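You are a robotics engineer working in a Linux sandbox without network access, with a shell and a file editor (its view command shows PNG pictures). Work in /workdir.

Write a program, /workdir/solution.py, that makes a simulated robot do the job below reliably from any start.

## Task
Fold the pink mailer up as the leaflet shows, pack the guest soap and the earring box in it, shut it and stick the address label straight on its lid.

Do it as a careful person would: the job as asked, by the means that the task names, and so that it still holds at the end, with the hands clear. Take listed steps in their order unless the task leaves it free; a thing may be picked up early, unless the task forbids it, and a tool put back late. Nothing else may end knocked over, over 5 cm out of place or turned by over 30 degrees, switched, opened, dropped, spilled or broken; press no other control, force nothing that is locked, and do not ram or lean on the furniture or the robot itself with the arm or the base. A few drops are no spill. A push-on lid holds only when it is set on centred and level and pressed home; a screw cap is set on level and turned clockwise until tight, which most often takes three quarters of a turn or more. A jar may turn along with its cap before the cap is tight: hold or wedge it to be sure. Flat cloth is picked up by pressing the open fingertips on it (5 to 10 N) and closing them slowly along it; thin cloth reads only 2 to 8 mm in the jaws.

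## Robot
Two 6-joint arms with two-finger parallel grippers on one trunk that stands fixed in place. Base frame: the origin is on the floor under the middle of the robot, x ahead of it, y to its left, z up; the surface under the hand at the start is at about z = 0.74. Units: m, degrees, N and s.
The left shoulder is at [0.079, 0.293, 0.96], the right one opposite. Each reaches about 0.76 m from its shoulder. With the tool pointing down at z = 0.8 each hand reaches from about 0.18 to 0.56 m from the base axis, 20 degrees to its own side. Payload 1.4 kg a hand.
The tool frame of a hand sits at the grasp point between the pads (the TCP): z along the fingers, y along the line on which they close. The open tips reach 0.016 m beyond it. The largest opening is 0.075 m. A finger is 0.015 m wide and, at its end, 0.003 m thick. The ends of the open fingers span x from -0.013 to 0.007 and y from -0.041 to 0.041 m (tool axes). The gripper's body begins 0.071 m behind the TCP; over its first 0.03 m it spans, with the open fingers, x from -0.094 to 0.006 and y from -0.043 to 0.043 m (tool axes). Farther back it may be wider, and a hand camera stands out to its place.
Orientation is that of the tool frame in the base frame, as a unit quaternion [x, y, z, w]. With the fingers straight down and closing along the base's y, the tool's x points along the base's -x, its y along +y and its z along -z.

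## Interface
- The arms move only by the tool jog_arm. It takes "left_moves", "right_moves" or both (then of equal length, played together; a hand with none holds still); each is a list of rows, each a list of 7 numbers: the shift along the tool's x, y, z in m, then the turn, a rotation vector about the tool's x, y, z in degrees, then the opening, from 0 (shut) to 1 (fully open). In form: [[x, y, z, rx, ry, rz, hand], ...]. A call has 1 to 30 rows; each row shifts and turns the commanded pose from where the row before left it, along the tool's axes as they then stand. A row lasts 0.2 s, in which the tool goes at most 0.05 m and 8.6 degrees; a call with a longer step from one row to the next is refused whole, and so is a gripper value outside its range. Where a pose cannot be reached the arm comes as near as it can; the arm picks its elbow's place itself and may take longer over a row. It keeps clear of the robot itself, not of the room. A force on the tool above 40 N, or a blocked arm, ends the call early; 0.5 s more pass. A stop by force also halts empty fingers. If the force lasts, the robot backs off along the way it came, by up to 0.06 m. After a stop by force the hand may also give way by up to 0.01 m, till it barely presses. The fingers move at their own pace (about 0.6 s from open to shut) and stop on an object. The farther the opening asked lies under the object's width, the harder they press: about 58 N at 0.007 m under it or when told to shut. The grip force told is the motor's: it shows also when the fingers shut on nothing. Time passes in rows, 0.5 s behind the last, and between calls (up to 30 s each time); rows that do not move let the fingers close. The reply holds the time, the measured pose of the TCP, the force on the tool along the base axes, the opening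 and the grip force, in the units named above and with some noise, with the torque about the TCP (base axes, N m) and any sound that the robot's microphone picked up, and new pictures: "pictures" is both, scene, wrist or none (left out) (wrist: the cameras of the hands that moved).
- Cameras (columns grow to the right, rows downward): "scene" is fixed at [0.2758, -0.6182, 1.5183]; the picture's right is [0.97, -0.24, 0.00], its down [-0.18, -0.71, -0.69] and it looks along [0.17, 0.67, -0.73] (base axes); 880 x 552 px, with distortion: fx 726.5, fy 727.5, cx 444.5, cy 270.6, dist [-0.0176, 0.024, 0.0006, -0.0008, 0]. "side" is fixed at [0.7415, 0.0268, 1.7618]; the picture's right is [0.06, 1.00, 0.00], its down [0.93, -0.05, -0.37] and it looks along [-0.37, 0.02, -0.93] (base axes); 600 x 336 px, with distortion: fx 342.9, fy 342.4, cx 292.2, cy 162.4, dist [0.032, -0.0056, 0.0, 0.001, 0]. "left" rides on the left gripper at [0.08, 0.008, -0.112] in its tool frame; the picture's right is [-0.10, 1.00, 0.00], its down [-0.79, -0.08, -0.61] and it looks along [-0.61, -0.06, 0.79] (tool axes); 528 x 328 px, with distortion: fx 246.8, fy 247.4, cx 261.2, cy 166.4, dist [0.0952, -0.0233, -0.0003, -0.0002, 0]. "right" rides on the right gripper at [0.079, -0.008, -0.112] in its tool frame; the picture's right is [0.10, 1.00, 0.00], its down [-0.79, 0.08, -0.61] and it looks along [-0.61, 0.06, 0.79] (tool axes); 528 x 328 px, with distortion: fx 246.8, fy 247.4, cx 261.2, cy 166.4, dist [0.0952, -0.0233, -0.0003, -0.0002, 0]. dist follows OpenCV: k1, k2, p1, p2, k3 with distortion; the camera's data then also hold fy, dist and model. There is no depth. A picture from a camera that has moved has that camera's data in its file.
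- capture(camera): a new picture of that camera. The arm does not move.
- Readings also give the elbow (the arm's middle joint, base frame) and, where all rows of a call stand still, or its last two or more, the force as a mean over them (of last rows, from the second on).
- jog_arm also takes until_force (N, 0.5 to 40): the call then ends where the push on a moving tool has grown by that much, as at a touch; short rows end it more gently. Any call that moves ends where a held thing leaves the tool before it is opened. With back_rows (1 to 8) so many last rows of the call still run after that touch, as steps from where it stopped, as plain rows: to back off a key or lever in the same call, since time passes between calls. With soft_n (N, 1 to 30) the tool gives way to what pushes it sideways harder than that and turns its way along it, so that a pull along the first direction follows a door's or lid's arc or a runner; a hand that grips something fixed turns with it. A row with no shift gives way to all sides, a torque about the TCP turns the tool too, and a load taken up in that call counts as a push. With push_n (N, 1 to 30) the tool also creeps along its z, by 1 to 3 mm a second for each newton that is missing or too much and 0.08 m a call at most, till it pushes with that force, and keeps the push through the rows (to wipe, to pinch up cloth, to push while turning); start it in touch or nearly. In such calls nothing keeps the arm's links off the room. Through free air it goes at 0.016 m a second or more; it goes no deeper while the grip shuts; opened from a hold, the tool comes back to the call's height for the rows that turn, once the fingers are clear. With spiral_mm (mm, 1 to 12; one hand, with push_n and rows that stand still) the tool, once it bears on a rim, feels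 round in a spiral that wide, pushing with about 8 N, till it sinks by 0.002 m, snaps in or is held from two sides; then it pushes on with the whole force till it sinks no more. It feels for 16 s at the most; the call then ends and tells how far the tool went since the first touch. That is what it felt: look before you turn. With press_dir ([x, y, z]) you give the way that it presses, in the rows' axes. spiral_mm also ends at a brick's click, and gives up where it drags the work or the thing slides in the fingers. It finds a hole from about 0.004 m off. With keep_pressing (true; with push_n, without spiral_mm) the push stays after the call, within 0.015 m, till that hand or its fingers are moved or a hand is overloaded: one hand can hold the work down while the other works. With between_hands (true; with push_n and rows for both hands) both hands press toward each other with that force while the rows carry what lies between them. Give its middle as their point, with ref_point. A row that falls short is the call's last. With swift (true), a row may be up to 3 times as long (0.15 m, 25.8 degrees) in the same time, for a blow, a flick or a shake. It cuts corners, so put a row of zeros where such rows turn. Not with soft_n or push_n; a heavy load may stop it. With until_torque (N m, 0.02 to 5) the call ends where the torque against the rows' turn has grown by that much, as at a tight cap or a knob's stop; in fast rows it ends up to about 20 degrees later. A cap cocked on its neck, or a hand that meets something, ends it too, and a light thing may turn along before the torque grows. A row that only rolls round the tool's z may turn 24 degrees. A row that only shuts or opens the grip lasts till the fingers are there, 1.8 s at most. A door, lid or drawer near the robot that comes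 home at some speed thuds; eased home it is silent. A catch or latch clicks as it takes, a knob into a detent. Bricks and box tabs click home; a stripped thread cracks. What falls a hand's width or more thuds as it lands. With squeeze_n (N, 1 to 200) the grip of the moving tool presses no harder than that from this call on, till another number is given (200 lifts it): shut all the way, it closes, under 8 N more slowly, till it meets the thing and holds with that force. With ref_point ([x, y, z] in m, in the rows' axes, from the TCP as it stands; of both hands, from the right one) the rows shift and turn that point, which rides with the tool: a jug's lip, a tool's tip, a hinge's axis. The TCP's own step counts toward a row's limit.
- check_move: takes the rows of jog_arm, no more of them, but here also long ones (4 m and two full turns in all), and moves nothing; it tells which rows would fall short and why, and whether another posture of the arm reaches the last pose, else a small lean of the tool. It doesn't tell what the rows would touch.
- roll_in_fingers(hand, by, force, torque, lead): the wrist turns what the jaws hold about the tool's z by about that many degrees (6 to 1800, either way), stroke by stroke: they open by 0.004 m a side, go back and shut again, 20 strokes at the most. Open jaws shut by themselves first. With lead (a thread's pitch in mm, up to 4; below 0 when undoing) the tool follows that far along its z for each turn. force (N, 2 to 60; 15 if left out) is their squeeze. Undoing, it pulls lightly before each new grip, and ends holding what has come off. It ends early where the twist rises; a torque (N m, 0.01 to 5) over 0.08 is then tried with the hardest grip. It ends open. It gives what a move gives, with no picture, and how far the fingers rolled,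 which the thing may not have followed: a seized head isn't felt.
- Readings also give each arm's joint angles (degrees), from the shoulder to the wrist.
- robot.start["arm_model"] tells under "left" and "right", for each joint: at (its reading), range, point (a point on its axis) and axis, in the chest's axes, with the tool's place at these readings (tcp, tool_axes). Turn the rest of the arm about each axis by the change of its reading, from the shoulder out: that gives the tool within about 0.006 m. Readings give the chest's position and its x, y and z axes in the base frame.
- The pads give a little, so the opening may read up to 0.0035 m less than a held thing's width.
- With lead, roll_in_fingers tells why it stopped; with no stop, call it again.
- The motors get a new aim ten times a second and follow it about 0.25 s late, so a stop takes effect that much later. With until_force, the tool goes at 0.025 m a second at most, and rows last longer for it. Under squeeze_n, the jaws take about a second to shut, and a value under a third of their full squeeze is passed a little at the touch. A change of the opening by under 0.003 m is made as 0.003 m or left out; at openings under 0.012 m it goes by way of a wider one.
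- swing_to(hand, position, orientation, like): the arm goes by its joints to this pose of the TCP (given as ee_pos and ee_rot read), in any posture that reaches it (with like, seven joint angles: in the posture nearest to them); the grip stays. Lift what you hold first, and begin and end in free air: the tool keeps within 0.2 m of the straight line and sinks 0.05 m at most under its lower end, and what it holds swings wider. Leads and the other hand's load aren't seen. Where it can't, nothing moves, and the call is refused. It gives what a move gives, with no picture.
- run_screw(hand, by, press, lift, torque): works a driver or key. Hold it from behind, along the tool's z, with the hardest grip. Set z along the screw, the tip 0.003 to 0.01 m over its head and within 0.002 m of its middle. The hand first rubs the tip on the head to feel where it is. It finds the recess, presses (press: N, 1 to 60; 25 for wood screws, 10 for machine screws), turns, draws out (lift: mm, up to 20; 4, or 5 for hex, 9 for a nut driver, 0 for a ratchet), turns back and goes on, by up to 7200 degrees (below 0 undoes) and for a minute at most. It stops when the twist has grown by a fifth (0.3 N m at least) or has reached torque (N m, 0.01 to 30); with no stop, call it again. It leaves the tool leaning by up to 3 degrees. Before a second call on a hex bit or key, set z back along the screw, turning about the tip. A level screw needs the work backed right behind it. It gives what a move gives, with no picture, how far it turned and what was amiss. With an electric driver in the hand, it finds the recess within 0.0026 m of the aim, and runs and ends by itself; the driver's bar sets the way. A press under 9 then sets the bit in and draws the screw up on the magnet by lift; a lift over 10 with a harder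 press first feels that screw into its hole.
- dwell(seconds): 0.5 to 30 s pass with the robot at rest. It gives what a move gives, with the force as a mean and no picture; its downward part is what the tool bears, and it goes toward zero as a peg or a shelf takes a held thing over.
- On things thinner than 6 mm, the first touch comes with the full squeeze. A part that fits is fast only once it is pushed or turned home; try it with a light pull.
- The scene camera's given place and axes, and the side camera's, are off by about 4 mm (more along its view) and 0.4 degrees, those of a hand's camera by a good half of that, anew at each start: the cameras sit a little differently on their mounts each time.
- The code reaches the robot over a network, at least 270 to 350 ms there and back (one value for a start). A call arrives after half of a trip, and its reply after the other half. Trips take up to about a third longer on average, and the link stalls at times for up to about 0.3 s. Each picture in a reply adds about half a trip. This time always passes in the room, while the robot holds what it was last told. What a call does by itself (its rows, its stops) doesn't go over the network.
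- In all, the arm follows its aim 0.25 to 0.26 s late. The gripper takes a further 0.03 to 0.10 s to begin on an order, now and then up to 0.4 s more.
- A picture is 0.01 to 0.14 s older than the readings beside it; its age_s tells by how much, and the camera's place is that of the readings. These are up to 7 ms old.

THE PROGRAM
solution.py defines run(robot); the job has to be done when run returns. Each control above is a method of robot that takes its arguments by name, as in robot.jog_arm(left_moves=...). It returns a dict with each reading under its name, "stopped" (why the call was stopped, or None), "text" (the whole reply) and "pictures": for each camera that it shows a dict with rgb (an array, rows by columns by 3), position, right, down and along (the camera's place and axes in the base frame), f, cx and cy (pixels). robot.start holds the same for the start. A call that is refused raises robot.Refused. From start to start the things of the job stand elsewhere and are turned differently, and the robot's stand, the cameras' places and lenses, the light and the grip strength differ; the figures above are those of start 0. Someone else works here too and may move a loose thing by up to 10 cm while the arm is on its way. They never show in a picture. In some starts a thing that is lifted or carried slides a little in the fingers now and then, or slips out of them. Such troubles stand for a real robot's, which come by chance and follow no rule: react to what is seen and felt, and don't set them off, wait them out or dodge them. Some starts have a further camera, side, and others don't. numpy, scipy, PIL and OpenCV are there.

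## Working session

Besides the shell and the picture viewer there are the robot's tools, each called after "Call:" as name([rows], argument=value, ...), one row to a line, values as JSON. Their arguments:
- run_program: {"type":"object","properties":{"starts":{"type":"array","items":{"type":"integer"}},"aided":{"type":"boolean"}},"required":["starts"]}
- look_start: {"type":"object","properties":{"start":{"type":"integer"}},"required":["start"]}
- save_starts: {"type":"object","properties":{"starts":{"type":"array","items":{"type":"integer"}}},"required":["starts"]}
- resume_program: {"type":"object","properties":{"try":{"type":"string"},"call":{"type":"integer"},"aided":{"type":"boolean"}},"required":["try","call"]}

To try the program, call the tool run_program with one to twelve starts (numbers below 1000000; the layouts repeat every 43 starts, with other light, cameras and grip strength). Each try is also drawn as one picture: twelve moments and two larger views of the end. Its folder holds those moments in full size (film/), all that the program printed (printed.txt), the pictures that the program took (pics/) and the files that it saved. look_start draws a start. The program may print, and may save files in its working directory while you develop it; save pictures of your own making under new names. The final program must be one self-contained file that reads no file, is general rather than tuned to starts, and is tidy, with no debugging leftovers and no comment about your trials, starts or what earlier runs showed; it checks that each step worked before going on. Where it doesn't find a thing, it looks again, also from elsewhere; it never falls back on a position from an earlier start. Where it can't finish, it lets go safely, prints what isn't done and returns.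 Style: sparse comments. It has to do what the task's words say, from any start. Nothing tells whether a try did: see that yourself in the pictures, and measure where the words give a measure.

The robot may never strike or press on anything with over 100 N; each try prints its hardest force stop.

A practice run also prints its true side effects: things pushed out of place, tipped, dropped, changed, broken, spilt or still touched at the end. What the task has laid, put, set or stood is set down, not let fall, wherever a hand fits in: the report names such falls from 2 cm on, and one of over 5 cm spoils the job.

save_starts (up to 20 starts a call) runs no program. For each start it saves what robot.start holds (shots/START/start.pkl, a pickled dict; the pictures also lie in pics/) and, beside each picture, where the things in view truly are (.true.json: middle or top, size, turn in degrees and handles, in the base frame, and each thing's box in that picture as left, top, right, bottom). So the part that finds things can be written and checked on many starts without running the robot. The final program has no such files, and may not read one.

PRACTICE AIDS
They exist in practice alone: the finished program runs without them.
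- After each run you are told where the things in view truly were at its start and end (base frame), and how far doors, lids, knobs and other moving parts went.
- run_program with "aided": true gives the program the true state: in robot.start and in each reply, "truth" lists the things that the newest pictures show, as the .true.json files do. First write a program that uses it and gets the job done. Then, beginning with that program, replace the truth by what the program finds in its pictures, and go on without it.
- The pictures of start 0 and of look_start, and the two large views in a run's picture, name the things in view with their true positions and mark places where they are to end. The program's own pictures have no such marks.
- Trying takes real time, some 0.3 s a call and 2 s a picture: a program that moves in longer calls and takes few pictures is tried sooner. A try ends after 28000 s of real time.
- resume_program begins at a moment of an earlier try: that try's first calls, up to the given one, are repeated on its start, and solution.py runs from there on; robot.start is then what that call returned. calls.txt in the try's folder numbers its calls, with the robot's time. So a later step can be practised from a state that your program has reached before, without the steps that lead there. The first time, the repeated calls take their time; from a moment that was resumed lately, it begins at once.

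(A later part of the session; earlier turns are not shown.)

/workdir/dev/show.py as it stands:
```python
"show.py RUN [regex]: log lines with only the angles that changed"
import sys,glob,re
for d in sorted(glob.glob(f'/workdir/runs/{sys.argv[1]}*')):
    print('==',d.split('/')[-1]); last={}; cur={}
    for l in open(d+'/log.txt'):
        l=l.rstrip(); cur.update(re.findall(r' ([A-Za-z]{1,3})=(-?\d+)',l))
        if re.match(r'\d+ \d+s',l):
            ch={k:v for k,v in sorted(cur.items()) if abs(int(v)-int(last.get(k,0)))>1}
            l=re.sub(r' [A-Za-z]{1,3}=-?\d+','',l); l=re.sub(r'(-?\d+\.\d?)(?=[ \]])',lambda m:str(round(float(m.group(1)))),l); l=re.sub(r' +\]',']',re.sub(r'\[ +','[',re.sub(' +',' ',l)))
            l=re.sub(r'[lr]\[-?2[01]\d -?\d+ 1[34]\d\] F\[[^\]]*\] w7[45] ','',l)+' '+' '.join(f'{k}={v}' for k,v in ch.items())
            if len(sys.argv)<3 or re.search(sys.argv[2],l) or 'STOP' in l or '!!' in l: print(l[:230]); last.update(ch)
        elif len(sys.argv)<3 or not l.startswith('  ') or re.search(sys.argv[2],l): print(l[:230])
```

Call:
resume_program(try="044_start4", call=78, aided=true)

```text
start 4: the program ran to its end; ended at 366 s after 40 calls; force stops 0; side effects: none; picture: runs/049_start4/film.png
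truly, at the start (base frame, m): pink mailer middle [0.468, 0.057, 0.741], turned -105.0 degrees; guest soap middle [0.55, 0.389, 0.749], turned 145.0 degrees; pink mailer inside top [0.472, 0.056, 0.743], turned -105.0 degrees; earring box middle [0.404, 0.296, 0.749], turned -113.0 degrees; address label middle [0.543, -0.255, 0.815], turned -104.0 degrees; pink mailer left front ear middle [0.418, 0.186, 0.741], turned to -0.0 degrees (shut 90.0, open 0.0); pink mailer right front ear middle [0.362, -0.031, 0.741], turned to -0.0 degrees (shut 90.0, open 0.0); pink mailer front wall middle [0.389, 0.078, 0.741], turned to 0.0 degrees (shut 90.0, open 0.0); pink mailer left outer wall middle [0.499, 0.177, 0.741], turned to -0.0 degrees (shut 90.0, open 0.0); pink mailer left wall top middle [0.508, 0.21, 0.741], turned to -0.0 degrees (shut 90.0, open 0.0); pink mailer left inner wall middle [0.516, 0.242, 0.741], turned to -0.0 degrees (shut 90.0, open 0.0); pink mailer right inner wall middle [0.42, -0.127, 0.741], turned to -0.0 degrees (shut 90.0, open 0.0); pink mailer right wall top middle [0.429, -0.095, 0.741], turned to -0.0 degrees (shut 90.0, open 0.0); pink mailer right outer wall middle [0.437, -0.063, 0.741], turned to -0.0 degrees (shut 90.0, open 0.0); pink mailer left back ear middle [0.574, 0.146, 0.741], turned to 0.0 degrees (shut 90.0, open 0.0); pink mailer right back ear middle [0.518, -0.072, 0.741], turned to 0.0 degrees (shut 90.0, open 0.0)
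truly, at the end (base frame, m): pink mailer middle [0.413, 0.006, 0.777], turned -87.0 degrees; guest soap middle [0.55, 0.389, 0.749], turned 145.0 degrees; pink mailer inside top [0.417, 0.006, 0.775], turned -87.0 degrees; earring box middle [0.404, 0.296, 0.749], turned -113.0 degrees; address label middle [0.543, -0.255, 0.815], turned -104.0 degrees; pink mailer right front ear middle [0.415, -0.084, 0.824], turned to 89.5 degrees (shut 90.0, open 0.0); pink mailer right wall top middle [0.455, -0.123, 0.814], turned to 39.8 degrees (shut 90.0, open 0.0); pink mailer left wall top middle [0.44, 0.141, 0.813], turned to 40.6 degrees (shut 90.0, open 0.0); pink mailer right outer wall middle [0.436, -0.105, 0.794], turned to 51.5 degrees (shut 90.0, open 0.0); pink mailer right inner wall middle [0.464, -0.096, 0.826], turned to 64.1 degrees (shut 90.0, open 0.0); pink mailer left front ear middle [0.405, 0.096, 0.824], turned to 89.5 degrees (shut 90.0, open 0.0); pink mailer left inner wall middle [0.452, 0.114, 0.824], turned to 65.9 degrees (shut 90.0, open 0.0); pink mailer left outer wall middle [0.423, 0.12, 0.794], turned to 49.4 degrees (shut 90.0, open 0.0); pink mailer front wall middle [0.392, 0.005, 0.837], turned to 80.5 degrees (shut 90.0, open 0.0); pink mailer right back ear middle [0.484, -0.082, 0.764], turned to 85.5 degrees (shut 90.0, open 0.0); pink mailer left back ear middle [0.474, 0.1, 0.764], turned to 88.8 degrees (shut 90.0, open 0.0)
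truly, parts that move: pink mailer left front ear turns from 90 (shut) to 0 (open) degrees: -0 at the start, -0 to 90.9 on the way, 89.5 at the end; pink mailer right front ear turns from 90 (shut) to 0 (open) degrees: -0 at the start, -0 to 95.3 on the way, 89.5 at the end; pink mailer front wall turns from 90 (shut) to 0 (open) degrees: 0 at the start, 0 to 91.4 on the way, 80.5 at the end; pink mailer left outer wall turns from 90 (shut) to 0 (open) degrees: -0 at the start, -0 to 90.5 on the way, 49.4 at the end; pink mailer left wall top turns from 90 (shut) to 0 (open) degrees: -0 at the start, -0 to 73 on the way, 40.6 at the end; pink mailer left inner wall turns from 90 (shut) to 0 (open) degrees: -0 at the start, -0 to 111.7 on the way, 65.9 at the end; pink mailer right inner wall turns from 90 (shut) to 0 (open) degrees: -0 at the start, -0 to 110.8 on the way, 64.1 at the end; pink mailer right wall top turns from 90 (shut) to 0 (open) degrees: -0 at the start, -0 to 72.2 on the way, 39.8 at the end
```

```bash
cd /workdir; python dev/show.py 049 | cut -c1-220 | tail -n +5 | head -120
```

```text
82 278s roll_side:403 l[-76 30 29] F[-1 -1 3] w37 M(0,-6,-1) LI=74 LT=73 LW=88
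83 281s roll_side:404 l[-86 37 28] F[1 -4 3] w22 M(-1,-4,-2) LBE=90 LFE=89 LI=95 LT=70
84 283s roll_side:406 l[-86 39 19] F[1 -2 8] w22 M(-1,-4,-2) LI=98 LT=68
85 285s roll_side:407 l[-89 39 19] F[1 3 8] w9 M(-1,-4,-2) LI=111 LW=90
86 288s let_go:438 r[87 8 112] F[0 1 -3] w30 M(-1,-4,-2) 
87 291s push_front:416 r[46 -64 49] F[2 -4 3] w0 M(-1,-3,-1) F=81
88 293s push_front:418 l[-96 35 17] F[0 5 15] w8 r[48 -40 55] F[4 -8 1] w0 M(-4,5,3,t1) B=81 F=91
89 296s push_front:419 l[-91 37 18] F[-1 1 8] w8 r[40 -75 61] F[-2 2 -3] w0 M(-2,1,1) 
90 296s walls:48 M(-2,1,1) 
91 301s take_back_ear:348 r[92 35 47] F[0 -1 3] w2 M(-1,-6,-1) 
92 303s walls:50 l[-89 35 18] F[-3 -5 10] w8 M(-1,-5,-1) 
93 305s press:44 r[90 24 40] F[1 -2 21] w2 M(-1,-5,-1) 
94 308s press:44 r[89 23 39] F[1 4 16] w2 M(-1,-5,-1) 
95 310s lock_side:430 l[-89 34 17] F[-1 -1 16] w8 M(-1,-5,-1) 
96 312s lock_side:430 l[-90 33 15] F[-4 -8 27] w8 M(-1,-5,-1) 
97 314s lock_side:430 l[-91 32 12] F[-4 -7 29] w8 M(-1,-5,-1) 
98 317s lock_side:433 l[-90 35 14] F[-8 -15 30] w9 M(-1,-5,-2) 
   locked False
99 317s lock:26 M(-1,-5,-2) 
100 320s let_go:438 r[86 6 111] F[-1 1 -2] w30 M(0,-5,-1) B=87
101 320s walls:53 M(-1,-5,-1) 
102 325s roll_side:396 r[197 17 49] F[2 -2 3] w0 M(-1,-4,-1) B=85
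103 329s roll_side:400 r[82 24 63] F[2 -2 5] w70 M(-1,-4,-1) RBE=92 RI=13 RT=54 RW=91
104 333s roll_side:403 r[75 27 28] F[-1 1 2] w37 M(-1,-4,-1) RI=78 RT=69
105 336s roll_side:404 r[86 35 27] F[0 -3 1] w22 M(-1,-4,-1) RBE=89 RFE=90 RI=95 RW=89
106 338s roll_side:406 r[85 38 18] F[3 -6 8] w22 M(-1,-4,-1) B=82 RT=72
107 340s roll_side:407 r[89 38 18] F[4 -5 11] w8 M(-1,-3,-1) RI=111 RT=69
108 343s lock_side:430 r[89 36 16] F[5 -3 23] w9 M(-1,-3,-1) 
109 345s lock_side:430 r[91 36 13] F[1 -4 27] w9 M(-1,-3,-1) LT=70
110 347s lock_side:430 r[92 35 10] F[4 -5 31] w9 M(-1,-3,-1) RI=109 RT=71
111 349s lock_side:433 r[91 37 13] F[5 -9 30] w8 M(-1,-3,-1) 
   locked False
112 349s lock:26 M(-1,-3,-1) 
113 353s let_go:438 l[-90 22 86] F[-1 -1 -4] w24 M(-2,-5,0) LI=67 LT=41 LW=52
114 356s walls:54 M(-2,-5,0) 
115 358s walls:57 r[94 13 22] F[-2 4 6] w8 M(5,-28,0,t2) 
116 361s let_go:438 r[87 19 94] F[0 0 -3] w24 M(15,-27,1,t20) B=78 F=81 RI=102 RT=60
117 365s clear:190 M(15,-3,3,t43) LW=49 RBE=86 RI=64 RT=40 RW=52
118 365s attempt:10 M(-2,-5,-1,t43) 
wall 1093
```

```bash
cd /workdir; cat solution.py; wc -l dev/*.py
```

```text
import sys; sys.path.insert(0,'/workdir/dev')
from first import *
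RESS={4:('044_start4',78),13:('044_start13',86),25:('044_start25',85),21:('044_start21',97)}
class J(Aided,Job): pass
def script(j):
    j.robot.A.update([e for e in pickle.load(open(f'/workdir/runs/{RESS[startno()][0]}/log.pkl','rb')) if e['n']==RESS[startno()][1]][0]['A']); j.locate(); shut=False
    hold=j.here('right'); hold.force=-14*Z; attempt(j,walls,j,hold); A=j.angles
    if min(A['left wall'],A['right wall'])>80:
        attempt(j,pack,j)
        if attempt(j,j.fold_lid_flaps) or fake(j):
            if fake(j): j.angles.update(tuck=85)
            attempt(j,j.shut_lid,'left'); shut=j.angles['lid']>70 or fake(j)
    if shut: attempt(j,label,j,shut)
def run(robot): runjob(robot,J,script,RESS[startno()])
    24 dev/common.py
   628 dev/core.py
   623 dev/core_ctx11.py
     5 dev/dry.py
    96 dev/exp.py
   110 dev/first.py
    29 dev/fric.py
    26 dev/geom.py
   130 dev/harness.py
   619 dev/job.py
   564 dev/job_ctx10.py
   584 dev/job_ctx11.py
   600 dev/job_ctx12.py
   392 dev/job_ctx9.py
   155 dev/job_old.py
    24 dev/kfit.py
    24 dev/kin.py
    74 dev/lib.py
    18 dev/local.py
    59 dev/outl.py
     8 dev/pics.py
    16 dev/replay.py
    30 dev/scan.py
    20 dev/sheet.py
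    12 dev/show.py
   143 dev/sim.py
    22 dev/stiff.py
    15 dev/summ.py
    26 dev/t_fing.py
    15 dev/t_fing2.py
    35 dev/wfit.py
  5126 total
```

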